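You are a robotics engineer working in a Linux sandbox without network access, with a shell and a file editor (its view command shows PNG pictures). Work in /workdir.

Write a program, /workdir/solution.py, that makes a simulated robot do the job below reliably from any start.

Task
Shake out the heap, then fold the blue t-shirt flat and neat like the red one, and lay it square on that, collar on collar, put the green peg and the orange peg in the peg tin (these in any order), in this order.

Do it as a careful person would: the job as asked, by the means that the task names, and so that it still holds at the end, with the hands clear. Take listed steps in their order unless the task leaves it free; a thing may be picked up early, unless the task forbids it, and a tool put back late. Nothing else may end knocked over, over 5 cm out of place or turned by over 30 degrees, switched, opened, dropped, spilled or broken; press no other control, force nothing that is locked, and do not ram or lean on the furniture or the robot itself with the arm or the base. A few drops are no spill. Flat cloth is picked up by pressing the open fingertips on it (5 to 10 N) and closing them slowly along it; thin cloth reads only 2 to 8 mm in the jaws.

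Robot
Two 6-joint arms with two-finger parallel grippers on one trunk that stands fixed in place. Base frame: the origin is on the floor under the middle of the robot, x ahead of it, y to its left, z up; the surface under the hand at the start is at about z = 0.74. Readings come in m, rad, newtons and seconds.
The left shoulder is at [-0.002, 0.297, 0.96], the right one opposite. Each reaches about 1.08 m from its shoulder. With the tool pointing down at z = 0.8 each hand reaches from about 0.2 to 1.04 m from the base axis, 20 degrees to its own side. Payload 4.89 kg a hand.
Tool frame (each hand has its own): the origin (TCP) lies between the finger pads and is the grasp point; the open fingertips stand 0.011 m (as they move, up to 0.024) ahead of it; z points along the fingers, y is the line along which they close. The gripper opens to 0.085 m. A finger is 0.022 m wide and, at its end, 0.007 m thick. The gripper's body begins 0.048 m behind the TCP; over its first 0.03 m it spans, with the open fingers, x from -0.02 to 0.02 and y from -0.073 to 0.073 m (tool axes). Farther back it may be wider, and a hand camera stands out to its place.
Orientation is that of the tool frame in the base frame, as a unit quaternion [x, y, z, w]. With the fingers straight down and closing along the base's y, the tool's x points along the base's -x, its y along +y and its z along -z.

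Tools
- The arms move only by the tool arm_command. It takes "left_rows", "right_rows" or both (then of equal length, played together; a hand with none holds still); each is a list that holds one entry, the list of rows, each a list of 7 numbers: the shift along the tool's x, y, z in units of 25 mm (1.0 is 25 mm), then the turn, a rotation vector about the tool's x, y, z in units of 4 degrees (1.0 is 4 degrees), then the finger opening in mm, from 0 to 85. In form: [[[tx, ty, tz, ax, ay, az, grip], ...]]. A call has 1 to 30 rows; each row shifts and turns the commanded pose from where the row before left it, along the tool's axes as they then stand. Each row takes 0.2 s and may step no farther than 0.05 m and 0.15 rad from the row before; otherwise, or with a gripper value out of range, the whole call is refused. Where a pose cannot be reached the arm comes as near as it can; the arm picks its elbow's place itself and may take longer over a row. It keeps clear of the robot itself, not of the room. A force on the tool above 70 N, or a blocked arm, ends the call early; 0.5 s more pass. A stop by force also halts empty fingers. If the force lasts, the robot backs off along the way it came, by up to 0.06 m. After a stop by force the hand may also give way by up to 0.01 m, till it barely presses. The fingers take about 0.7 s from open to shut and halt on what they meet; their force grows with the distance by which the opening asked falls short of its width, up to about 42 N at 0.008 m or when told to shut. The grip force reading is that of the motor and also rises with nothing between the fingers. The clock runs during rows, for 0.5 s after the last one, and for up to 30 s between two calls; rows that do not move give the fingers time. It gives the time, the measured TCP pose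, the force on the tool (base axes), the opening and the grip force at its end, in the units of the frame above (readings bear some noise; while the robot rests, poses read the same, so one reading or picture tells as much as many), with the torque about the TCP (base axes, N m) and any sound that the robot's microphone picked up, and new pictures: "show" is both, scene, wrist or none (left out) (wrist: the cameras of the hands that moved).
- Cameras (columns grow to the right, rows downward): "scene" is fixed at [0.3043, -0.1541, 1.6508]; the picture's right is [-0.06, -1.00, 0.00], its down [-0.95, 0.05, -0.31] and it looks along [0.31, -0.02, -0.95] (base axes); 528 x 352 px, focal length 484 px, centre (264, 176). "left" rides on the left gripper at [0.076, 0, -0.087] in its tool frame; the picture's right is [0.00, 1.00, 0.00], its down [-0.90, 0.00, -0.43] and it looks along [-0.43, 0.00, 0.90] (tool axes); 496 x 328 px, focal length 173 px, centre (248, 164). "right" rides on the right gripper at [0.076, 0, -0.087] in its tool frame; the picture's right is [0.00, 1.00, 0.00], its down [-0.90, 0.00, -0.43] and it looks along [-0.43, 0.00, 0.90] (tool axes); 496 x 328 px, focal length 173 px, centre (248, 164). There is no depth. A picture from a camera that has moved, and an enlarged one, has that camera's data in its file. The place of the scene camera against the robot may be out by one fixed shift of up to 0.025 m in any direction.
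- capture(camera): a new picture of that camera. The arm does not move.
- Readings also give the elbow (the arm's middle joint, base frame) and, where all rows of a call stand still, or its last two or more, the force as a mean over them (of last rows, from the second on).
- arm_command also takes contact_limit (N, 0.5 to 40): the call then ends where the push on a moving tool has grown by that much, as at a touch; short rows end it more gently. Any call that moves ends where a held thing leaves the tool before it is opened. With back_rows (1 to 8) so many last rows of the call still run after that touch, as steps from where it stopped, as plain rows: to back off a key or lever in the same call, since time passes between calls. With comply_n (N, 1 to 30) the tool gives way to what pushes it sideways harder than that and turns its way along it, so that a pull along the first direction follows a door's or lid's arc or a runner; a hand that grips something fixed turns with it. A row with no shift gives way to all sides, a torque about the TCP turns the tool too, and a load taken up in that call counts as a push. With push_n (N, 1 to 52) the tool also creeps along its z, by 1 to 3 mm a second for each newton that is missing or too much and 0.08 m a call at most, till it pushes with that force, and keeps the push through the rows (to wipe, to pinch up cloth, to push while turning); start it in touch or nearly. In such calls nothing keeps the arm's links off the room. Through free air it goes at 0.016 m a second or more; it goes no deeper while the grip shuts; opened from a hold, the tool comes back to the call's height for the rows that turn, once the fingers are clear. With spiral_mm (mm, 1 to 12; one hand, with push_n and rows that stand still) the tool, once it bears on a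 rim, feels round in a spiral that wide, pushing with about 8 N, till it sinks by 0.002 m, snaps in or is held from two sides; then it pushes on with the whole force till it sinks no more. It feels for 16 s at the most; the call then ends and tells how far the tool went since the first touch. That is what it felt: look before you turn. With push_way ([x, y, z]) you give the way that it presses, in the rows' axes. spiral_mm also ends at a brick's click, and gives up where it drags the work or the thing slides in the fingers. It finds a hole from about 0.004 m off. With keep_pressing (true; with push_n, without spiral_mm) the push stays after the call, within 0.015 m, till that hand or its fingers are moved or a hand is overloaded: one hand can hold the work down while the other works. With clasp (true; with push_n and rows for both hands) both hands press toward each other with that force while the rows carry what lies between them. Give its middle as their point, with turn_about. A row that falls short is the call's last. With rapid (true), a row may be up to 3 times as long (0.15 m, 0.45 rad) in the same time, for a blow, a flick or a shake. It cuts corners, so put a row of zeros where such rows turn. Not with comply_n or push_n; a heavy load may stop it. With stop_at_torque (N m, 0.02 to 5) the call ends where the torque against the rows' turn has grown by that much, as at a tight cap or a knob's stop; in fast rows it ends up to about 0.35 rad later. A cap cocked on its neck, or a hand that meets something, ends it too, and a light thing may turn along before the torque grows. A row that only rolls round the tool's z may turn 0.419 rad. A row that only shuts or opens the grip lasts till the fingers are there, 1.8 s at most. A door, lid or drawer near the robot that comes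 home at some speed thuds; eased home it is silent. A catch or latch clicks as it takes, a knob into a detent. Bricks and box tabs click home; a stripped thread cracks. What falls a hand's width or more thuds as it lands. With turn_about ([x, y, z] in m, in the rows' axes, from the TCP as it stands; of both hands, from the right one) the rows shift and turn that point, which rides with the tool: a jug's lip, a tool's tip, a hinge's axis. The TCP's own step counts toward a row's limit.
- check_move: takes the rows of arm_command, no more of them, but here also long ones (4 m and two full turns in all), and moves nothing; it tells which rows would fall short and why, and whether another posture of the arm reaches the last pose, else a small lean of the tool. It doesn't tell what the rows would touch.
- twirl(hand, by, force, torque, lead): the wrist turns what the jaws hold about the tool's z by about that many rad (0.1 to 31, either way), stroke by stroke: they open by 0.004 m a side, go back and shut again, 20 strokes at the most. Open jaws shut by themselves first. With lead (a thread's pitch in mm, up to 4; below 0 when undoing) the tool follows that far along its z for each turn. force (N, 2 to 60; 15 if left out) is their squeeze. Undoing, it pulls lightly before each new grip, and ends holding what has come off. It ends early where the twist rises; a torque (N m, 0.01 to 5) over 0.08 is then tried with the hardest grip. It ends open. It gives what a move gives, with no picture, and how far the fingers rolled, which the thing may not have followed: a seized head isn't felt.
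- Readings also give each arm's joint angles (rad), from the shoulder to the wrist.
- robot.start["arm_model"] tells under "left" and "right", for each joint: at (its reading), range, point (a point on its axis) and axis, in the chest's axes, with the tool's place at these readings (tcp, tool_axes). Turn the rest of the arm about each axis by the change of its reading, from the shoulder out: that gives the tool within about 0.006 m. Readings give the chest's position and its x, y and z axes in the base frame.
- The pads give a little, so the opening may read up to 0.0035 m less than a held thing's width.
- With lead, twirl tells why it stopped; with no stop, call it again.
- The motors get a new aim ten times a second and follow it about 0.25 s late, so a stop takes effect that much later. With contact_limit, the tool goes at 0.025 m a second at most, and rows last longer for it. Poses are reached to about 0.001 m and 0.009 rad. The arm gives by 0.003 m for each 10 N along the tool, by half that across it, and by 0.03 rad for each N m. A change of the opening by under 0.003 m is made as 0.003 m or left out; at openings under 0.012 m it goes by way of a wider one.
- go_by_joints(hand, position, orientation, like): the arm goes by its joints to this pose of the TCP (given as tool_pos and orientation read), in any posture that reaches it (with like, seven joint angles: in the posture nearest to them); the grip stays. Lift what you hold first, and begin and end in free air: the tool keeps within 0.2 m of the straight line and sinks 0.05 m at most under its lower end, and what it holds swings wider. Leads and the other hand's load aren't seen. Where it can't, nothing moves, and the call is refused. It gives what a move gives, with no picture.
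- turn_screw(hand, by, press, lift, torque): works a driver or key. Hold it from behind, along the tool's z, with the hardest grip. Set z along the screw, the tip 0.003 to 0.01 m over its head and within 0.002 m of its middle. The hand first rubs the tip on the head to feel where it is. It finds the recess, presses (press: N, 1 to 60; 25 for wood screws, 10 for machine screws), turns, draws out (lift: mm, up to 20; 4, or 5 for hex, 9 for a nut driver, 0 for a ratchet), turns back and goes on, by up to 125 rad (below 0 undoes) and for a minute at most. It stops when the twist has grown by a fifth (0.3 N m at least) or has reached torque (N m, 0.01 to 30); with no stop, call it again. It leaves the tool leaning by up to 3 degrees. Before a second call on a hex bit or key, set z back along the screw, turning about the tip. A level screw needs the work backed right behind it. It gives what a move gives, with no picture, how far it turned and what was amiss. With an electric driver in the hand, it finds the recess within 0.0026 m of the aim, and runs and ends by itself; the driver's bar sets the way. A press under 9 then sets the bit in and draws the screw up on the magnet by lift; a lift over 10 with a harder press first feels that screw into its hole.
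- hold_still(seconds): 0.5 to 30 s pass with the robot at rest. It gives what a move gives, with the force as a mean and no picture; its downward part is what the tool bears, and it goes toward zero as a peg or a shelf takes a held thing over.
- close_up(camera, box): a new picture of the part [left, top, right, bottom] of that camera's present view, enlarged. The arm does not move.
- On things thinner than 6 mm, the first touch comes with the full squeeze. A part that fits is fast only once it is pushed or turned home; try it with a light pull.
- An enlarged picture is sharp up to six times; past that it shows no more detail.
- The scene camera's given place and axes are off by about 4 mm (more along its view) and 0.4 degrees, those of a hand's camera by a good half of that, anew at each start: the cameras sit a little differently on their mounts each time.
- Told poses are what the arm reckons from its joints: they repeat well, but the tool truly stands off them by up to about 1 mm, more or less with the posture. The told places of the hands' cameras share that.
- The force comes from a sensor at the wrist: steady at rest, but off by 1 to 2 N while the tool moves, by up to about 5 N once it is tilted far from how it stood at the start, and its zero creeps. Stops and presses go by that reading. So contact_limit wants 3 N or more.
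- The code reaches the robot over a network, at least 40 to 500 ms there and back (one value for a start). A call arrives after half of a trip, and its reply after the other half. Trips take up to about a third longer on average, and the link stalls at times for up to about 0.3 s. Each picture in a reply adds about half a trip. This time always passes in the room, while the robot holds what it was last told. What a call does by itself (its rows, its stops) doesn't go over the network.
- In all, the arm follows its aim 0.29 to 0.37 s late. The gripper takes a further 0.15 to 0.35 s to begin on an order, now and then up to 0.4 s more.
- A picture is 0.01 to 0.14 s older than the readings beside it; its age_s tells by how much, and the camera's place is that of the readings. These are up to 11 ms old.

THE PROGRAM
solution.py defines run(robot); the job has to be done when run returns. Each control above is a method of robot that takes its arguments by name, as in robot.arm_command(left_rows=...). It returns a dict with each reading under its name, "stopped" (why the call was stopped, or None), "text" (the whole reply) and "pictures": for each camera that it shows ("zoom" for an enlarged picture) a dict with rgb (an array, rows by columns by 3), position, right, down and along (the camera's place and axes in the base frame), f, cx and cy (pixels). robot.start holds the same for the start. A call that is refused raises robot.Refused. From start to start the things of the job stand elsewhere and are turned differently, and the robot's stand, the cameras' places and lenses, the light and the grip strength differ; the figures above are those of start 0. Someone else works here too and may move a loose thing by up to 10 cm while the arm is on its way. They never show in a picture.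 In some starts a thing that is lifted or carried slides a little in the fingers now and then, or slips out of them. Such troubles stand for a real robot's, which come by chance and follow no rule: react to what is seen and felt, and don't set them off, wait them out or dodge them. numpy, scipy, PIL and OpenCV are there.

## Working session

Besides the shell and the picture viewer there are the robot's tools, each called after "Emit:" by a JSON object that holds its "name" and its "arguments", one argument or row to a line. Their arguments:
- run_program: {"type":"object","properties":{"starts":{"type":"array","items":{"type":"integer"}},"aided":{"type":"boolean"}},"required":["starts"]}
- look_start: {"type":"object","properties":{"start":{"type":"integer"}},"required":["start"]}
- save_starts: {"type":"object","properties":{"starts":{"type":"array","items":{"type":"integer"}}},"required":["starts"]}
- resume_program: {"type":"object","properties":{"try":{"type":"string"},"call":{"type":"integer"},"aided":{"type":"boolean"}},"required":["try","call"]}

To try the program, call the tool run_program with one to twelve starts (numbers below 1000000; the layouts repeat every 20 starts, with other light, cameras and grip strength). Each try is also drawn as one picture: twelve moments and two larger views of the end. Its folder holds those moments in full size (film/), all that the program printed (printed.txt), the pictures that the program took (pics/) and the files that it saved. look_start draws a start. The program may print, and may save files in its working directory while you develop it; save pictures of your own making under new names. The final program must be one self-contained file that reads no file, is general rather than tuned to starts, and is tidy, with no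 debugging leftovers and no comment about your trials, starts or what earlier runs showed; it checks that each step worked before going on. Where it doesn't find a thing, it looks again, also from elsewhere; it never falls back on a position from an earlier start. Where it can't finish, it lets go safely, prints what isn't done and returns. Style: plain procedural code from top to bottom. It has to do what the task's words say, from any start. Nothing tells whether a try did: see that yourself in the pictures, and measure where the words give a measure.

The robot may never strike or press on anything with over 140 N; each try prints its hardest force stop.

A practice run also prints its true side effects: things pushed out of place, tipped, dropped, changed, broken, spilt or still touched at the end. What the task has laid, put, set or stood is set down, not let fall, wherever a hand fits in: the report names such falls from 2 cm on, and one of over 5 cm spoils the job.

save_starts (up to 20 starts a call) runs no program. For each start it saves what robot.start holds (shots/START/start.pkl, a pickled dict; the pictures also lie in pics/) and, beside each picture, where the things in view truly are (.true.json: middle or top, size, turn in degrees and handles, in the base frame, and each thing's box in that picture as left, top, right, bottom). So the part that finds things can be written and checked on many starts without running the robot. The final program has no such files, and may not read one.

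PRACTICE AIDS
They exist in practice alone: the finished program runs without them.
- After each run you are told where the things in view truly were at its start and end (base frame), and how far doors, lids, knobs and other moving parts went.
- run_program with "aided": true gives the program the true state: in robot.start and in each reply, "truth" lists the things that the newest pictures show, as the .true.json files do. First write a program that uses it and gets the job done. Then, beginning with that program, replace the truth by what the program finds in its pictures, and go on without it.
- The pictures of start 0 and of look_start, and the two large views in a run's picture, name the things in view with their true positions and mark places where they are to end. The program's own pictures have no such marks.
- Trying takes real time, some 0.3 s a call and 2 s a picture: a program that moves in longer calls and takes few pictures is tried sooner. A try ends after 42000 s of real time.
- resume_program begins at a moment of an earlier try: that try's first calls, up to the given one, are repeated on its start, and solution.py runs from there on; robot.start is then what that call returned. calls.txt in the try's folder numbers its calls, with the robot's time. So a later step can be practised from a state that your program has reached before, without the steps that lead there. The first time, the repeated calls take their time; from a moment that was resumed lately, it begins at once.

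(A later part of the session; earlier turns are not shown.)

```bash
cd /workdir; cat src/a_move.py
```

```text
"""Shake out and fold the blue t-shirt, stack it on the red one, put both pegs in their tin.

Lengths are in metres, angles in degrees, finger gaps in millimetres. A hand's place is
that of its shut fingertips. Headings are measured from the base's x towards its y.
"""
import cv2
import numpy as np
from scipy.spatial.transform import Rotation

TABLE = 0.74
PILE_TOP = TABLE + 0.042
TIN_RIM = TABLE + 0.035
TIN_SIZE = (0.1, 0.06)
FINGER = 0.024
UP = np.array([0.0, 0.0, 1.0])
ARM_BASE = {"left": np.array([0.06, 0.42]), "right": np.array([0.06, -0.42])}
SIDE = {"left": 1, "right": -1}

SHIRT_LENGTH = 0.43
SHIRT_HALF_WIDTH = 0.152
GRIP_ACROSS = 0.062

state = {}


class Failure(Exception):
    """A step did not work."""


# ---------------------------------------------------------------- geometry

def unit(heading):
    return np.array([np.cos(np.radians(heading)), np.sin(np.radians(heading))])


def heading_of(vector):
    return np.degrees(np.arctan2(vector[1], vector[0]))


def wrap(angle, low=-180, period=360):
    return (angle - low) % period + low


def at(point, z):
    return np.array([point[0], point[1], z])


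def to_frame(frame, points):
    """Base coordinates as (along, across) in a frame, which is (origin, heading)."""
    origin, heading = frame
    return (np.asarray(points) - origin) @ np.array([unit(heading), unit(heading + 90)]).T


def from_frame(frame, along, across):
    origin, heading = frame
    return origin + along * unit(heading) + across * unit(heading + 90)


def lean(tilt, towards):
    """The turn that swings downward fingers by tilt towards a heading."""
    return Rotation.from_rotvec(np.radians(tilt) * at(unit(towards - 90), 0))


def down(yaw=0, tilt=0, towards=0):
    """Fingers down; they close at right angles to the heading yaw."""
    return lean(tilt, towards) * Rotation.from_euler("z", yaw, degrees=True) * Rotation.from_quat([0, 1, 0, 0])


def lean_and_yaw(orientation):
    """An orientation as three numbers (rad) that can be blended."""
    z = orientation.apply(UP)
    axis = np.cross(-UP, z)
    axis *= np.arccos(np.clip(-z[2], -1, 1)) / max(np.linalg.norm(axis), 1e-9)
    upright = Rotation.from_rotvec(-axis) * orientation
    return np.array([axis[0], axis[1], np.radians(heading_of(upright.apply([-1, 0, 0])))])


def out_of_reach(hand, point, orientation):
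    """By how much the wrist would be too far from, and too near to, the arm's base."""
    z = orientation.apply(UP)
    wrist = point - 0.266 * z
    far = np.linalg.norm(wrist[:2] - ARM_BASE[hand]) - 0.105 - np.sqrt(max(0.795**2 - (wrist[2] - 0.96)**2, 0))
    near = 0.285 - np.linalg.norm((point - 0.289 * z)[:2] - ARM_BASE[hand])
    return far, near


def reachable(hand, point, orientation, level=False):
    """The orientation, leant as little as brings the point in reach; level: far out, keep the fingertips level."""
    far, near = out_of_reach(hand, point, orientation)
    if max(far, near) <= 0:
        return orientation
    way = (point[:2] - ARM_BASE[hand]) * (1 if far > 0 else -1)
    if level and far > 0:
        across = orientation.apply([1, 0, 0])[:2]
        way = across * np.sign(across @ way)
    for tilt in range(1, 56):
        leant = lean(tilt, heading_of(way)) * orientation
        if max(out_of_reach(hand, point, leant)) <= 0:
            break
    return leant


def finger_setback(gap):
    """How far the open fingertips stand behind the shut ones."""
    swing = gap / 114.3 - 0.094
    return 0.05715 * (0.9956 - np.sqrt(1 - swing**2))


# ---------------------------------------------------------------- moving

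def orientation_of(hand):
    return Rotation.from_quat(state["reply"][hand + "_orientation"])


def place_of(hand):
    return np.array(state["reply"][hand + "_tool_pos"]) + orientation_of(hand).apply(FINGER * UP)


def opening_of(hand):
    return state["reply"][hand + "_opening"] * 1000


def rows_for(hand, poses):
    orientation = orientation_of(hand)
    centre = place_of(hand) - orientation.apply(FINGER * UP)
    rows = []
    for point, turned, gap in poses:
        target = point - turned.apply(FINGER * UP)
        shift = orientation.inv().apply(target - centre) / 0.025
        turn = np.degrees((orientation.inv() * turned).as_rotvec()) / 4
        rows.append([float(number) for number in (*shift, *turn, gap)])
        centre, orientation = target, turned
    return rows


def play(paths, **options):
    """Run one row for each (point, orientation, gap) of each hand. True if a touch ended it."""
    count = len(next(iter(paths.values())))
    for part in np.array_split(np.arange(count), int(np.ceil(count / 30))):
        rows = {hand + "_rows": [rows_for(hand, [path[i] for i in part])] for hand, path in paths.items()}
        try:
            state["reply"] = state["robot"].arm_command(**rows, **options)
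        except state["robot"].Refused as refusal:
            raise Failure(f"a move was refused: {refusal}")
        for hand, path in paths.items():
            state["gap"][hand] = path[part[-1]][2]
        if state["reply"]["stopped"]:
            if "contact_limit" in options:
                return True
            raise Failure(f"a move was stopped: {state['reply']['stopped']}")
        short = max(np.linalg.norm(place_of(hand) - path[part[-1]][0]) for hand, path in paths.items())
        if short > 0.02 and "push_n" not in options:
            raise Failure("an arm fell short of its goal")
    return False


def blend(hand, start, end, count):
    """Count poses on the straight way from one pose to the next."""
    first, last = lean_and_yaw(start[1]), lean_and_yaw(end[1])
    poses = []
    for share in np.arange(1, count + 1) / count:
        point = start[0] + (end[0] - start[0]) * share
        angles = first + (last - first) * share
        orientation = Rotation.from_rotvec(at(angles, 0)) * down(np.degrees(angles[2]))
        poses.append((point, reachable(hand, point, orientation), end[2]))
    return poses


def move(goals, step=0.045, **options):
    """Take the hands together through their waypoints: (point[, orientation[, gap]])."""
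    last = {hand: (place_of(hand), orientation_of(hand), state["gap"][hand]) for hand in goals}
    paths = {hand: [] for hand in goals}
    for waypoints in zip(*goals.values()):
        ends = {}
        for hand, waypoint in zip(goals, waypoints):
            point, orientation, gap = (*waypoint, *last[hand][len(waypoint):])
            point = np.array(point, float)
            ends[hand] = (point, reachable(hand, point, orientation), gap)
        count = max(int(np.linalg.norm(ends[hand][0] - last[hand][0]) / step) + 1 for hand in goals)
        while True:
            leg = {hand: blend(hand, last[hand], ends[hand], count) for hand in goals}
            turn = max((a[1].inv() * b[1]).magnitude()
                       for hand in goals for a, b in zip([last[hand]] + leg[hand], leg[hand]))
            if turn < 0.13 or count > 60:
                break
            count += 1 + count // 6
        for hand in goals:
            paths[hand] += leg[hand]
        last = ends
    return play(paths, **options)


def staying(hand, gaps):
    """Poses that only work the fingers; the faint sway keeps each row to its 0.2 s."""
    point, orientation = place_of(hand), orientation_of(hand)
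    return [(point + orientation.apply([0.0004 * (i % 2 == 0), 0, 0]), orientation, gap) for i, gap in enumerate(gaps)]


def pair(middle, z, span, line, yaw, splay=(15, 10)):
    """Waypoints for both hands, the left one span from the right along the heading line."""
    return {hand: (at(middle + SIDE[hand] * span / 2 * unit(line), z), down(yaw, tilt, line + 90 + 90 * SIDE[hand]))
            for hand, tilt in zip(SIDE, splay)}


def move_pair(pairs, **options):
    return move({hand: [waypoint[hand] for waypoint in pairs] for hand in SIDE}, **options)
```

```bash
cd /workdir; cat src/b_see.py
```

```text
# ---------------------------------------------------------------- seeing

def project(picture, points):
    offset = np.asarray(points, float) - picture["position"]
    depth = offset @ picture["along"]
    return np.stack([picture["cx"] + picture["f"] * (offset @ picture["right"]) / depth,
                     picture["cy"] + picture["f"] * (offset @ picture["down"]) / depth], -1)


def top_view(picture, centre, size, z, cell):
    """The picture as a map of the plane at height z, with log colour ratios for each cell."""
    axes = [c + cell * np.arange(int(s / 2 / cell), -int(s / 2 / cell) - 1, -1) for c, s in zip(centre, size)]
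    xy = np.stack(np.meshgrid(*axes, indexing="ij"), -1)
    pixels = (project(picture, np.dstack([xy, np.full(xy.shape[:2], z)])) - 0.5).astype(np.float32)
    image = np.ascontiguousarray(picture["rgb"], np.float32)
    rgb = cv2.remap(image, pixels[..., 0], pixels[..., 1], cv2.INTER_LINEAR, borderMode=cv2.BORDER_REPLICATE)
    seen = ((pixels >= 0) & (pixels <= np.array(image.shape[1::-1]) - 1)).all(-1)
    seen[[0, -1]] = seen[:, [0, -1]] = False
    red, green, blue = np.log(rgb + 4).transpose(2, 0, 1)
    return {"xy": xy, "cell": cell, "seen": seen, "rgb": rgb,
            "warm": red - blue, "red": red - green, "yellow": green - blue}


def photograph(centre, size, z, height, left_place):
    """An enlarged picture of a patch, taken by the right hand from above, the left hand out of the way."""
    orientation = down(0, 10, 180)
    point = at(centre, z + height) - orientation.apply([0.076, 0, -0.087 - FINGER])
    move({"right": [(point, orientation, 85)], "left": [(*left_place, 36)]}, show="wrist")
    corners = [at(centre + np.multiply(size, (a, b)) / 2, z) for a in (-1, 1) for b in (-1, 1)]
    pixels = project(state["reply"]["pictures"]["right"], corners)
    full = np.array(state["reply"]["pictures"]["right"]["rgb"].shape[1::-1])
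    box = full * min(1, (np.ptp(pixels, axis=0) / full).max())
    low = np.clip((pixels.min(0) + pixels.max(0) - box) / 2, 0, full - box)
    reply = state["robot"].close_up(camera="right", box=[int(round(p)) for p in (*low, *(low + box))])
    return reply["pictures"]["zoom"]


def look(centre, size, z, height, cell=0.002):
    centre = np.array(centre, float)
    aside = (np.array([max(centre[0], 0.5), min(centre[1] + 0.5, 0.45), 1.02]), down(0))
    return top_view(photograph(centre, size, z, height, aside), centre, size, z, cell)


def disc(view, radius):
    width = 2 * max(1, round(radius / view["cell"])) + 1
    return cv2.getStructuringElement(cv2.MORPH_ELLIPSE, (width, width))


def grown(view, mask, radius):
    return cv2.dilate(mask.astype(np.uint8), disc(view, radius)) > 0


def shrunk(view, mask, radius):
    return cv2.erode(mask.astype(np.uint8), disc(view, radius)) > 0


def opened(view, mask, radius):
    return grown(view, shrunk(view, mask & view["seen"], radius), radius)


def closed(view, mask, radius):
    return shrunk(view, grown(view, mask, radius), radius)


def filled(mask):
    contours, _ = cv2.findContours(mask.astype(np.uint8), cv2.RETR_EXTERNAL, cv2.CHAIN_APPROX_NONE)
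    return cv2.drawContours(np.zeros(mask.shape, np.uint8), contours, -1, 1, -1) > 0


def blobs(mask):
    """The largest connected patches of a mask, the largest first."""
    count, labels, stats, _ = cv2.connectedComponentsWithStats(mask.astype(np.uint8), connectivity=4)
    return [labels == i for i in sorted(range(1, count), key=lambda i: -stats[i, cv2.CC_STAT_AREA])[:12]]


def in_full_view(view, patch):
    return view["seen"][grown(view, patch, 0.003)].all()


def within(view, low, high):
    return ((view["xy"] >= low) & (view["xy"] <= high)).all(-1)


def box_around(points):
    """Middle, length, width and heading of the smallest rectangle around the points."""
    corners = cv2.boxPoints(cv2.minAreaRect((points * 1000).astype(np.float32))).astype(float) / 1000
    short, long = sorted([corners[1] - corners[0], corners[2] - corners[1]], key=np.linalg.norm)
    return {"middle": corners.mean(0), "length": np.linalg.norm(long), "width": np.linalg.norm(short),
            "heading": wrap(heading_of(long), -90, 180)}


def edges(local, stations):
    """The left and the right edge of points in a frame, at stations along it."""
    bands = [local[abs(local[:, 0] - station) < 0.005, 1] for station in stations]
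    if min(len(band) for band in bands) == 0:
        raise Failure("the cloth is not where it should lie")
    return np.array([band.max() for band in bands]), np.array([band.min() for band in bands])


def centred(frame, points, stations):
    """The frame, shifted sideways and turned to run midway between the two edges."""
    middles = np.mean(edges(to_frame(frame, points), stations), axis=0)
    first, second = np.triu_indices(len(stations), 1)
    slope = np.median((middles[second] - middles[first]) / (stations[second] - stations[first]))
    return from_frame(frame, 0, np.median(middles - slope * stations)), frame[1] + np.degrees(np.arctan(slope))


def find_mat(view):
    """The mat is the plain rectangle around a blue heap."""
    for heap in blobs(opened(view, view["warm"] < -0.25, 0.004))[:3]:
        ring = grown(view, filled(heap), 0.07) & ~grown(view, filled(heap), 0.03)
        warm, red = np.median(view["warm"][ring]), np.median(view["red"][ring])
        patches = blobs(opened(view, (abs(view["warm"] - warm) < 0.22) & (abs(view["red"] - red) < 0.1), 0.008))
        if warm - np.median(view["warm"][heap]) < 0.85 or not patches:
            continue
        mask = filled(max(patches, key=lambda patch: (patch & ring).sum()))
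        x = np.where(mask, view["xy"][..., 0], np.nan)[:, mask.sum(0) > 0.6 * mask.sum(0).max()]
        y = np.where(mask, view["xy"][..., 1], np.nan)[mask.sum(1) > 0.6 * mask.sum(1).max()]
        low = np.array([np.median(np.nanmin(x, 0)), np.median(np.nanmin(y, 1))])
        high = np.array([np.median(np.nanmax(x, 0)), np.percentile(np.nanmax(y, 1), 70)])
        if (high - low > 0.45).all() and (high - low < 0.62).all():
            return {"low": low, "high": high, "middle": (low + high) / 2, "warm": warm, "red": red}
    return None


def find_cloth(view, mat):
    """The points that the blue t-shirt covers on and around the mat, and those of its white print."""
    blue = opened(view, (view["warm"] < mat["warm"] - 0.85) & within(view, mat["low"] - 0.05, mat["high"] + 0.05), 0.002)
    pale = (view["warm"] < mat["warm"] - 0.35) & within(view, mat["low"] + 0.008, mat["high"] - 0.008)
    patches = blobs(opened(view, blue | (pale & grown(view, blue, 0.016)), 0.002))
    if not blue.any() or not patches:
        raise Failure("the blue t-shirt is not to be seen")
    mask = filled(max(patches, key=lambda patch: (patch & blue).sum()))
    white = opened(view, shrunk(view, mask, 0.006) & pale & ~blue, 0.002)
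    return view["xy"][mask], view["xy"][white]


def far_ends(points, trailing):
    """Two places to lift the cloth by, the left one first.

    One is its outermost part towards the heading trailing (what hung lowest is a corner), else an end
    of its longest diameter. The other is as far from that as the hands can work side by side.
    """
    hull = cv2.convexHull(points.astype(np.float32))[:, 0]
    farthest = np.linalg.norm(hull[:, None] - hull[None], axis=2).max(1)
    first = hull[np.argmax(farthest if trailing is None else hull @ unit(trailing) + 0.5 * farthest)]
    ahead, aside = abs(points - first).T
    second = points[np.argmax(np.hypot(ahead, aside) * (ahead < 1.2 * aside))]
    ends = [points[np.linalg.norm(points - end, axis=1) < 0.038].mean(0) for end in (first, second)]
    return sorted(ends, key=lambda end: -end[1])


def find_hem(points, white, heading):
    """The frame on the middle of a straight hem that faces about this heading."""
    for _ in range(2):
        local = to_frame((np.zeros(2), heading), points)
        near = local[:, 0] > local[:, 0].max() - 0.07
        corners = [points[near][np.argmax(local[near] @ [1.2, side])] for side in (1, -1)]
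        heading = heading_of(corners[0] - corners[1]) - 90
    if not 0.22 < np.linalg.norm(corners[0] - corners[1]) < 0.34:
        return None
    frame = ((corners[0] + corners[1]) / 2, heading)
    across = np.arange(-0.1, 0.101, 0.02)
    rim, _ = edges(to_frame(frame, points)[:, ::-1], across)
    slope, offset = np.polyfit(across, rim, 1)
    frame = (from_frame(frame, offset, 0), wrap(heading - np.degrees(slope), -135))
    local = to_frame(frame, points)
    if abs(rim - offset - slope * across).max() > 0.009 or local[:, 0].max() > 0.025 or local[:, 0].min() > -0.12:
        return None
    left, right = edges(local, np.arange(-0.025, -0.101, -0.015))
    middle = (left[0] + right[0]) / 2
    if left[0] - right[0] > 0.345 or min(left[1:].min() - middle, middle - right[1:].max()) < SHIRT_HALF_WIDTH - 0.025:
        return None
    if (to_frame(frame, white)[:, 0] > -0.09).sum() > 100:
        return None
    return from_frame(frame, 0, middle), frame[1]


def front_is_up(frame, white):
    """A collar that has flopped over the back shows some of the print too, but less of it."""
    local = to_frame(frame, white)
    along = local[abs(local[:, 1]) < 0.05, 0]
    return len(along) > 200 and np.ptp(np.percentile(along, [3, 97])) > 0.061


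def find_back(points, white, hem):
    """The frame from collar to hem, if the shirt lies on its front with its hem away from the robot."""
    if abs(hem[1]) > 12 or len(white) > 100 or to_frame(hem, points)[:, 0].min() > 0.07 - SHIRT_LENGTH:
        return None
    frame = centred(hem, points, np.arange(-0.2, -0.025, 0.015))
    local = to_frame(frame, points)
    top = local[:, 0].min()
    neck = from_frame(frame, top, np.clip(local[local[:, 0] < top + 0.035, 1].mean() / 2, -0.012, 0.012))
    return neck, heading_of(frame[0] - neck)


def lies_flat(frame, points):
    local = to_frame(frame, points)
    if local[:, 0].max() < SHIRT_LENGTH - 0.025 or abs(local[local[:, 0] < 0.035, 1].mean()) > 0.015:
        return False
    left, right = edges(local, np.arange(0.08, 0.4, 0.02))
    return min(left.min(), -right.max()) > SHIRT_HALF_WIDTH - 0.02


def is_strip(frame, points, width):
    """Whether the shirt lies at full length with both sides folded in."""
    local = to_frame(frame, points)
    if np.ptp(local[:, 0]) < SHIRT_LENGTH - 0.012:
        return False
    left, right = edges(local, local[:, 0].min() + np.arange(0.045, 0.39, 0.01))
    return abs(left - right - width).max() < 0.024


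def sleeve_tip(frame, points, side):
    """The outermost point of a sleeve, as (along, outward)."""
    local = to_frame(frame, points) * [1, side]
    local = local[local[:, 0] < 0.21]
    return local[np.argmax(local @ [-0.15, 1])]


def hem_corner(frame, points, side):
    """A corner of the hem, as (along, outward)."""
    local = to_frame(frame, points) * [1, side]
    local = local[local[:, 0] > 0.28]
    return local[np.argmax(local @ [0.6, 1])]


def inside_edge(frame, points, across, inset):
    """The point that lies inset inside the cloth's edge at the frame's low end."""
    _, low = edges(to_frame(frame, points)[:, ::-1], [across])
    return from_frame(frame, low[0] + inset, across)


def measure_bundle(frame, points):
    """The frame on the middle of the bundle's fold, pointing to its collar, its size and what sticks out."""
    stations = to_frame(frame, points)[:, 0].min() + np.arange(0.03, 0.17, 0.01)
    frame = centred(frame, points, stations)
    local = to_frame(frame, points)
    left, right = edges(local, stations)
    across = np.arange(-0.06, 0.061, 0.01)
    slope, fold = np.polyfit(across, edges(local[:, ::-1], across)[1], 1)
    width = np.median(left - right)
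    return {"frame": (from_frame(frame, fold, 0), frame[1] - np.degrees(slope) / 2), "width": width,
            "length": local[:, 0].max() - fold, "excess": abs(local[:, 1]).max() - width / 2, "askew": np.degrees(slope)}


def red_cloth(view):
    return view["seen"] & (view["red"] > 0.62) & (view["yellow"] < 0.25 * view["warm"])


def find_pile(view):
    """The frame on the middle of the red t-shirt, pointing to its collar, and its size."""
    red = closed(view, red_cloth(view), 0.013)
    red &= grown(view, opened(view, red, 0.02), 0.008)
    for patch in blobs(opened(view, red, 0.003))[:2]:
        points = view["xy"][patch]
        box = box_around(points)
        if 0.18 < box["length"] < 0.26 and 0.15 < box["width"] < 0.21 and in_full_view(view, patch):
            stations = np.arange(-0.06, 0.061, 0.01)
            frame = centred((box["middle"], box["heading"]), points, stations)
            local = to_frame(frame, points)
            left, right = edges(local, stations)
            collar, fold = local[:, 0].max(), np.median(edges(local[:, ::-1], stations)[1])
            return {"frame": (from_frame(frame, (collar + fold) / 2, 0), frame[1]), "length": collar - fold,
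                    "width": np.median(left - right), "right": points[:, 1].min()}
    return None


def find_stacked(view, mat, pile):
    """The frame on the collar of the blue t-shirt on the pile, and whether it lies neat and square on the red one."""
    patches = blobs(opened(view, closed(view, view["warm"] < mat["warm"] - 0.85, 0.012), 0.004))
    if not patches:
        return None
    points = view["xy"][patches[0]]
    on_pile = to_frame(pile["frame"], points)
    stations = on_pile[:, 0].max() - np.arange(0.04, 0.18, 0.01)
    frame = centred(pile["frame"], points, stations)
    local = to_frame(frame, points)
    left, right = edges(local, stations)
    square = (abs(on_pile[:, 0].max() - pile["length"] / 2) < 0.025
              and abs(on_pile[:, 1]).max() - pile["width"] / 2 < 0.033
              and abs(local[:, 1]).max() - np.median(left - right) / 2 < 0.017
              and opened(view, red_cloth(view), 0.003).sum() * view["cell"]**2 < 0.004)
    return (from_frame(frame, local[:, 0].max(), 0), frame[1]), square


def peg_colour(view, colour, mat):
    if colour == "green":
        mask = (view["red"] < mat["red"] - 0.42) & (view["yellow"] > 0.1)
    else:
        hue = view["yellow"] / np.maximum(view["warm"], 0.1)
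        mask = (view["red"] > mat["red"] + 0.13) & (hue > 0.27) & (hue < 0.53)
    return opened(view, mask, 0.001)


def find_peg(view, colour, mat, tin):
    """The box around a peg, and whether it lies in the tin."""
    mask = peg_colour(view, colour, mat)
    inside = (abs(to_frame((tin["middle"], tin["heading"]), view["xy"])) < [tin["length"] / 2, tin["width"] / 2]).all(-1)
    for patch in blobs(closed(view, mask & ~inside, 0.003)):
        points = view["xy"][patch]
        box = box_around(points)
        if 0.058 < box["length"] < 0.088 and 0.009 < box["width"] < 0.028 and in_full_view(view, patch):
            axis = np.linalg.svd(points - points.mean(0), full_matrices=False)[2][0]
            return {**box, "heading": wrap(heading_of(axis), -80, 180), "in_tin": False}
    if (mask & inside).sum() * view["cell"]**2 > 0.0002:
        return {"in_tin": True}
    return None


def find_tin(view, mat):
    """The box around the tin's rim. Shadows blur its yellow, so the best of several outlines is taken."""
    misfit, best = 0.025, None
    for margin in np.arange(0.15, 0.7, 0.05):
        mask = (view["yellow"] > mat["warm"] - mat["red"] + margin) & (view["red"] < 0.55 * view["yellow"])
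        for patch in blobs(opened(view, filled(closed(view, mask & view["seen"], 0.002)), 0.006))[:4]:
            box = box_around(view["xy"][patch])
            empty = 1 - patch.sum() * view["cell"]**2 / max(box["length"] * box["width"], 1e-6)
            error = abs(box["length"] - TIN_SIZE[0]) + abs(box["width"] - TIN_SIZE[1]) + 0.1 * abs(empty)
            if error < misfit and in_full_view(view, patch):
                misfit, best = error, box
    return best
```

```bash
cd /workdir; cat src/c_cloth.py
```

```text
# ---------------------------------------------------------------- handling cloth

def holds_cloth(hands):
    return all(1.2 < opening_of(hand) < 30 for hand in hands)


def check_hold(hands):
    if not holds_cloth(hands):
        raise Failure("the cloth slipped out of the fingers")


def release(ways, gap=30):
    """Open the fingers, then lift each hand off by its shift."""
    paths = {}
    for hand, way in ways.items():
        points = [place_of(hand) + np.multiply(way, share) for share in (0.2, 0.55, 1)]
        paths[hand] = staying(hand, [gap] * 5) + [(p, reachable(hand, p, orientation_of(hand)), gap) for p in points]
    play(paths)


def let_go(place, height=0.0):
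    """After a mishap: set down around place whatever the hands still hold, and lift them clear."""
    shut = [hand for hand in SIDE if state["gap"][hand] < 15]
    try:
        if shut and max(place_of(hand)[2] for hand in shut) > TABLE + 0.03:
            shift = place - np.mean([place_of(hand)[:2] for hand in shut], axis=0)
            height = max(height, *(place_of(hand)[2] for hand in shut))
            move({hand: [(at(place_of(hand)[:2] + share * shift, z),)
                         for share, z in ((0, height), (1, height), (1, min(height, TABLE + 0.06)))] for hand in shut})
            move({hand: [(at(place_of(hand), TABLE + 0.012),)] for hand in shut}, contact_limit=6)
    except Failure as failure:
        print(f"While setting down, {failure}.")
    try:
        release({hand: 0.08 * UP * (place_of(hand)[2] < 0.95) for hand in SIDE}, 36)
    except Failure as failure:
        print(f"While letting go, {failure}.")


def pinch(grips, gap=36, thickness=0.003, clearance=0.07):
    """Press the open fingertips on the cloth at each (point, orientation) and shut them slowly."""
    goals = {}
    for hand, (point, orientation) in grips.items():
        orientation = reachable(hand, at(point, TABLE), orientation, level=True)
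        slant = 0.011 * abs(orientation.apply([1, 0, 0])[2]) + gap / 2000 * abs(orientation.apply([0, 1, 0])[2])
        touch = at(point, TABLE + thickness + 0.003 + slant) + orientation.apply(finger_setback(gap) * UP)
        goals[hand] = [(touch + clearance * UP, orientation, gap), (touch + 0.008 * UP,), (touch,)]
    move(goals)
    gaps = [gap] * 3 + list(np.linspace(gap, 0, 7)[1:]) + [0]
    play({hand: [(place_of(hand), orientation_of(hand), g) for g in gaps] for hand in grips}, push_n=7)
    if holds_cloth(grips):
        return True
    release({hand: 0.07 * UP for hand in grips}, gap)
    return False


def pinch_edge(frame, points, places, inset, orientations, thickness=0.003):
    """Pinch the edge at the frame's low end, each hand at its place across it; farther in if that fails."""
    for extra in (0, 0.007, 0.014):
        grips = {hand: (inside_edge(frame, points, places[hand], inset + extra), orientations[hand]) for hand in places}
        if pinch(grips, thickness=thickness):
            return
    raise Failure("the edge of the cloth could not be gripped")


def shake():
    """Flick the hanging shirt down and up."""
    shifts = [0.1 * UP * share for share in (-1, -1, 0, 0, -1, -1, 0, 0)]
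    play({hand: [(place_of(hand) + shift, orientation_of(hand), 0) for shift in shifts] for hand in SIDE}, rapid=True)
    check_hold(SIDE)


def turn_over(targets, rise, tilt, end_height):
    """Carry the pinched cloth over in an arch to each hand's target, leaning the hand along the way."""
    count = max(7, int(max(np.linalg.norm(target - place_of(hand)[:2]) for hand, target in targets.items()) / 0.027))
    goals = {}
    for hand, target in targets.items():
        start = place_of(hand)
        way = at(target, TABLE + end_height) - start
        goals[hand] = [(start + way * (1 - np.cos(np.pi * share)) / 2 + rise * np.sin(np.pi * share) * UP,
                        lean(tilt[hand] * share, heading_of(-way)) * orientation_of(hand), 0)
                       for share in np.arange(1, count + 1) / count]
    move(goals, step=0.048)


def grip_across(hand, heading, tilt, splay):
    """Fingers that close along the heading, lean towards it by tilt and towards the other hand by splay."""
    return lean(tilt, heading) * down(heading + 90, splay, heading - 90 * SIDE[hand])


def hand_span():
    return np.linalg.norm(place_of("left") - place_of("right"))


def look_at_cloth(mat):
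    return find_cloth(look(mat["middle"], (0.54, 0.62), TABLE + 0.005, 0.51), mat)


# ---------------------------------------------------------------- spreading the shirt

def front_shows(mat, middle):
    """Whether the scene camera sees the printed side on top of the shirt that the hands have laid."""
    picture = state["robot"].capture(camera="scene")["pictures"]["scene"]
    _, white = find_cloth(top_view(picture, mat["middle"], (0.54, 0.62), TABLE + 0.005, 0.002), mat)
    return front_is_up((middle, 0), white)


def shake_out(mat, ends):
    """Lift the shirt by two ends, stretch and shake it, and lay it on its front. Gives the heading of its free end."""
    x, y = mat["middle"] + [0, 0.02]
    line = heading_of(ends[0] - ends[1])
    yaw = max(line, 90) - 180
    grips = {"left": (ends[0], down(yaw, 12, yaw)), "right": (ends[1], down(yaw, 12, yaw + 180))}
    if not pinch(grips, 40, 0.005, 0.12):
        raise Failure("the t-shirt could not be gripped")
    span, splay = hand_span(), (25, 25)
    wider = max(span, min(span + 0.04, 0.25))
    move_pair([pair((x, y), 0.98, wider, (line + 90) / 2, (yaw - 90) / 2, splay),
               pair((x + 0.05, y), 1.11, max(span, 0.25), 90, -90, splay)])
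    taut = move_pair([pair((x + 0.05, y), 1.11, max(span, 0.385), 90, -90, splay)], contact_limit=5)
    span = hand_span() - 0.015 * taut
    shake()
    for way, heading in ((-1, 0), (1, 180)):
        move_pair([pair((x - way * 0.2, y), 1.0, span, 90, -90, splay),
                   pair((x + way * 0.02, y), 0.78, span, 90, -90, (15, 25)),
                   pair((x + way * 0.12, y), 0.763, span, 90, -90, (15, 25))])
        if way == 1 or not front_shows(mat, np.array([x, y])):
            break
        move_pair([pair((x - 0.1, y), 0.95, span, 90, -90, splay), pair((x - 0.16, y), 1.1, span, 90, -90, splay)])
    release({"left": (0, 0.02, 0.08), "right": (0, -0.02, 0.08)})
    return heading


def hang_by_hem(mat, hem, points, front_up, neck):
    """Lift the shirt by its hem and lay it on its front, the hem away from the robot.

    Where that takes half a turn, the hem is laid to the left first. Gives the heading of the hem.
    """
    middle, heading = hem
    turn = wrap(180 * front_up - heading)
    half_way = abs(turn) > 110
    if half_way:
        turn = -wrap(heading + 90, 0, 180)
    line = (0 if half_way else 90) - turn
    yaw = line if line < 135 else line - 180
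    inward = (middle, heading + 180)
    across = np.sign(unit(line) @ unit(heading - 90)) * 0.125
    grips = pair(middle, TABLE, 0, line, yaw)
    pinch_edge(inward, points, {hand: SIDE[hand] * across for hand in SIDE}, 0.017, {hand: grips[hand][1] for hand in SIDE})
    span = hand_span()

    def hands(point, z, share=1.0):
        return pair(point, z, span, line + share * turn, yaw + share * turn)

    if half_way:
        x, y = min(mat["middle"][0], 0.52), neck[1]
        move_pair([hands((middle + (x, y)) / 2, 0.93, 0.2), hands((x, y), 1.2 if front_up else 1.08, 0.75),
                   hands((x, y), 0.95), hands((x, y + 0.09), 0.8), hands((x, y + 0.15), TABLE + 0.012)])
        release({hand: (0, 0.01, 0.08) for hand in SIDE})
        return 90
    move_pair([hands((middle + (mat["middle"][0], neck[1])) / 2, 0.93, 0.45), hands(neck + [0.07, 0], 1.22)])
    shake()
    move_pair([hands(neck - [0.03, 0], 1.147), hands(neck + [0.31, 0], 0.807), hands(neck + [0.402, 0], TABLE + 0.012)])
    release({hand: (0.01, 0, 0.08) for hand in SIDE})
    return 0


def hang_by_shoulders(frame, points, neck):
    """Lift the shirt by its shoulders, shake it and lay it out from the hem towards the robot, the collar at neck."""
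    splay, yaw = (15, 5), frame[1] + 90
    places = {hand: side * min(0.16, sleeve_tip(frame, points, side)[1] - 0.03) for hand, side in SIDE.items()}
    orientations = {hand: waypoint[1] for hand, waypoint in pair(neck, TABLE, 0, yaw, yaw, splay).items()}
    pinch_edge(frame, points, places, 0.018, orientations)
    drop, offset = to_frame(frame, [place_of(hand)[:2] for hand in SIDE]).mean(0)
    span, hang = hand_span() + 0.004, SHIRT_LENGTH - drop

    def hands(along, z):
        return pair(neck + [along, offset], TABLE + z, span, 90, 90, splay)

    move_pair([hands(0.17, 0.24), hands(0.38, hang + 0.11)])
    shake()
    move_pair([hands(SHIRT_LENGTH - 0.005, hang + 0.025), hands(drop + 0.06, 0.08), hands(drop - 0.008, 0.012)])
    release({hand: 0.08 * UP for hand in SIDE})


def spread(mat, neck):
    """Work the shirt until it lies flat on its front, sleeves out, the collar at neck. Gives its frame and points."""
    hung_by, heading = None, 0
    for attempt in range(18):
        points, white = look_at_cloth(mat)
        try:
            hem = next(filter(None, (find_hem(points, white, guess) for guess in (heading, 0, 180, 90))), None)
            frame = hem and find_back(points, white, hem)
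            if frame and hung_by == "shoulders" and lies_flat(frame, points):
                return frame, points
            if frame and hung_by != "shoulders":
                hang_by_shoulders(frame, points, neck)
                hung_by, heading = "shoulders", 0
            elif hem and (hung_by != "hem" or heading != 0 or front_is_up(hem, white)):
                hung_by, heading = "hem", hang_by_hem(mat, hem, points, front_is_up(hem, white), neck - [0.01, 0])
            else:
                trailing = hung_by and heading + 180 * (hung_by == "hem")
                hung_by, heading = "ends", shake_out(mat, far_ends(points, trailing))
        except Failure as failure:
            print(f"While spreading the t-shirt, {failure}.")
            let_go(mat["middle"])
            hung_by, heading = "ends", 137 * attempt
    raise Failure("the t-shirt would not lie flat")


# ---------------------------------------------------------------- folding

def fold_in(frame, side, grip, target, end_height):
    """Take the cloth at grip and lay it at target, both as (along, outward) on one side of the frame."""
    start, end = (from_frame(frame, along, side * outward) for along, outward in (grip, target))
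    try:
        if pinch({"right": (start, down(frame[1]))}):
            turn_over({"right": end}, 0.35 * np.linalg.norm(end - start), {"right": 28}, end_height)
            release({"right": at(-0.03 * side * unit(frame[1] + 90), 0.07)})
    except Failure as failure:
        print(f"While folding a side in, {failure}.")
        let_go(place_of("right")[:2])


def fold_sleeve(frame, points, side, half):
    """The first sleeve draws its crease inward; the second comes to lie on the first."""
    local = to_frame(frame, points) * [1, side]
    along = np.median(local[np.linalg.norm(local - sleeve_tip(frame, points, side), axis=1) < 0.035, 0])
    outward = local[abs(local[:, 0] - along) < 0.008, 1].max() - 0.017
    slack, end_height = (np.clip((outward - 0.19) / 3, 0.004, 0.011), 0.014) if side == 1 else (0.004, 0.02)
    fold_in(frame, side, (along, outward), (min(along, 0.125) - 0.005, 2 * (half + slack) - outward), end_height)


def fold_hem_corner(frame, points, side, half, length):
    grip = hem_corner(frame, points, side) - [0.022, 0.015]
    fold_in(frame, side, grip, (length - 0.024, 2 * (half - 0.003) - (SHIRT_HALF_WIDTH - 0.017)), 0.014)


def fold_sides(mat, frame, points, width):
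    """Fold both sides in, sleeve and hem corner in turn, to leave a strip of this width. Gives its frame and points."""
    length = np.percentile(to_frame(frame, points)[:, 0], 99.5)
    body, stations = np.arange(0.23, 0.39, 0.02), np.arange(0.05, min(length - 0.03, 0.4), 0.01)
    right_edge = np.median(edges(to_frame(frame, points), body)[1])
    half = width / 2
    for side in (1, -1):
        for _ in range(6):
            left, right = edges(to_frame(frame, points), stations)
            edge, excess = (left, left - half) if side == 1 else (-right, left - right - width)
            worst = excess.argmax()
            if excess[worst] < 0.015:
                break
            if excess[stations < 0.19].max() > 0.04:
                fold_sleeve(frame, points, side, half)
            elif excess[-1] > 0.021:
                fold_hem_corner(frame, points, side, half, length)
            else:
                grip = np.array([stations[worst], edge[worst] - 0.014])
                fold_in(frame, side, grip, grip - [0, 1.7 * excess[worst]], 0.016)
            points, _ = look_at_cloth(mat)
        else:
            raise Failure("a side would not stay folded")
        if side == 1:
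            drift = np.clip(np.median(edges(to_frame(frame, points), body)[1]) - right_edge, -0.015, 0.015)
            half = np.clip(width - (np.median(left) - drift), half - 0.003, half + 0.003)
            frame = (from_frame(frame, 0, drift), frame[1])
    return centred(frame, points, stations), points


def fold_in_half(frame, points):
    """Take the strip by its shoulders and lay them over the hem. Gives the frame where the bundle should lie."""
    length = np.percentile(to_frame(frame, points)[:, 0], 99.5)
    middle = np.mean(edges(to_frame(frame, points), [0.045]))
    # Upright fingers catch all the layers, so one hand grips after the other and then leans out of its way.
    for hand, splay in (("left", 25), ("right", 4)):
        pinch_edge(frame, points, {hand: middle + SIDE[hand] * GRIP_ACROSS}, 0.022, {hand: down(frame[1] + 90)}, 0.007)
        move({hand: [(place_of(hand) + 0.007 * UP, grip_across(hand, frame[1], 0, splay))]})
    drops, places = to_frame(frame, [place_of(hand)[:2] for hand in SIDE]).T
    back = max(0.015, from_frame(frame, length, 0)[0] - 0.73)
    move({hand: [(place_of(hand) + at(-back * unit(frame[1]), 0.032),)] for hand in SIDE}, step=0.02)
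    targets = {hand: from_frame(frame, length - back - drop + 0.03, place) for hand, drop, place in zip(SIDE, drops, places)}
    turn_over(targets, 0.115, {"left": 0, "right": 3}, 0.02)
    check_hold(SIDE)
    release({hand: at(0.015 * unit(frame[1]), 0.07) for hand in SIDE})
    return from_frame(frame, length - back - 0.1, 0), frame[1]


# ---------------------------------------------------------------- carrying the folded shirt

def room_at(fold):
    """The splay of the hands and the greatest tilt at a fold that keep the left wrist off its base."""
    point = at(from_frame(fold, -0.01, GRIP_ACROSS), PILE_TOP)
    for tilt, left in ((22, 15), (22, 10), (15, 5), (10, 0), (5, -5), (0, -5), (0, -10)):
        if out_of_reach("left", point, grip_across("left", fold[1], tilt, left))[1] <= 0:
            break
    return {"left": left, "right": 32 - left}, tilt


def scoop(fold, floor):
    """Slide one finger of each hand under the bundle's fold and shut the other on top of it."""
    splay, tilt = room_at(fold)
    gaps = np.linspace(60, 0, 9)
    approach, closing = {}, {}
    for hand, side in SIDE.items():
        orientation = reachable(hand, at(from_frame(fold, -0.012, side * GRIP_ACROSS), floor),
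                                grip_across(hand, fold[1], tilt, splay[hand]))
        jaw = orientation.apply([0, 1, 0])
        jaw *= np.sign(jaw[:2] @ unit(fold[1]))
        z = floor + 0.0015 + 0.007 * jaw[2] + 0.011 * abs(orientation.apply([1, 0, 0])[2])
        points = [at(from_frame(fold, 0.018 - 0.03 * gap / 60, side * GRIP_ACROSS), z) + jaw * max(gap, 12) / 2000
                  + orientation.apply(finger_setback(max(gap, 12)) * UP) for gap in gaps]
        approach[hand] = [(points[0] + 0.08 * UP, orientation, 60), (points[0] + 0.01 * UP,), (points[0],)]
        closing[hand] = [(point, orientation, gap) for point, gap in zip(points[1:], gaps[1:])]
        closing[hand] += [(points[-1] + 0.001 * i * UP, orientation, 0) for i in range(1, 5)]
    move(approach)
    play(closing)
    if not holds_cloth(SIDE):
        raise Failure("the folded t-shirt could not be gripped")


def carry(source, source_floor, target, target_floor, length):
    """Lift the bundle by its fold, touch its collar down at the new place and lay it back from there."""
    scoop(source, source_floor)
    held = to_frame(source, [place_of(hand)[:2] for hand in SIDE])[:, 1]
    hang = length - 0.015

    def hands(fold, along, z, share, like=source):
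        return {hand: (at(from_frame(fold, along, across), z),
                       grip_across(hand, fold[1], share * room_at(fold)[1], room_at(like)[0][hand]))
                for hand, across in zip(SIDE, held)}

    move_pair([hands(source, 0.1, source_floor + 0.135, 0.5), hands(source, 0.12, PILE_TOP + hang + 0.035, 0)], step=0.035)
    check_hold(SIDE)
    # The wrists keep their splay until the collar rests, or the hanging bundle would swing askew.
    move_pair([hands(target, hang + 0.012, PILE_TOP + hang + 0.03, 0)], step=0.03)
    move_pair([hands(target, hang + 0.004, target_floor + hang - 0.02, 0), hands(target, 0.145, target_floor + 0.12, 0.5),
               hands(target, 0.07, target_floor + 0.045, 1, target), hands(target, 0.029, target_floor + 0.014, 1, target)], step=0.03)
    check_hold(SIDE)
    back = at(-unit(target[1]), 0)
    paths = {}
    for hand in SIDE:
        shifts = [((0.02 * back + 0.014 * UP) * share, 50 * share) for share in np.linspace(0.2, 1, 5)]
        shifts += [(0.021 * back + z * UP, 50) for z in (0.015, 0.022, 0.045, 0.08)]
        paths[hand] = [(place_of(hand) + shift, reachable(hand, place_of(hand) + shift, orientation_of(hand)), gap)
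                       for shift, gap in shifts]
    play(paths)
    move({hand: [(place_of(hand) + [0.05, 0.03 * SIDE[hand], 0.08],)] for hand in SIDE})
```

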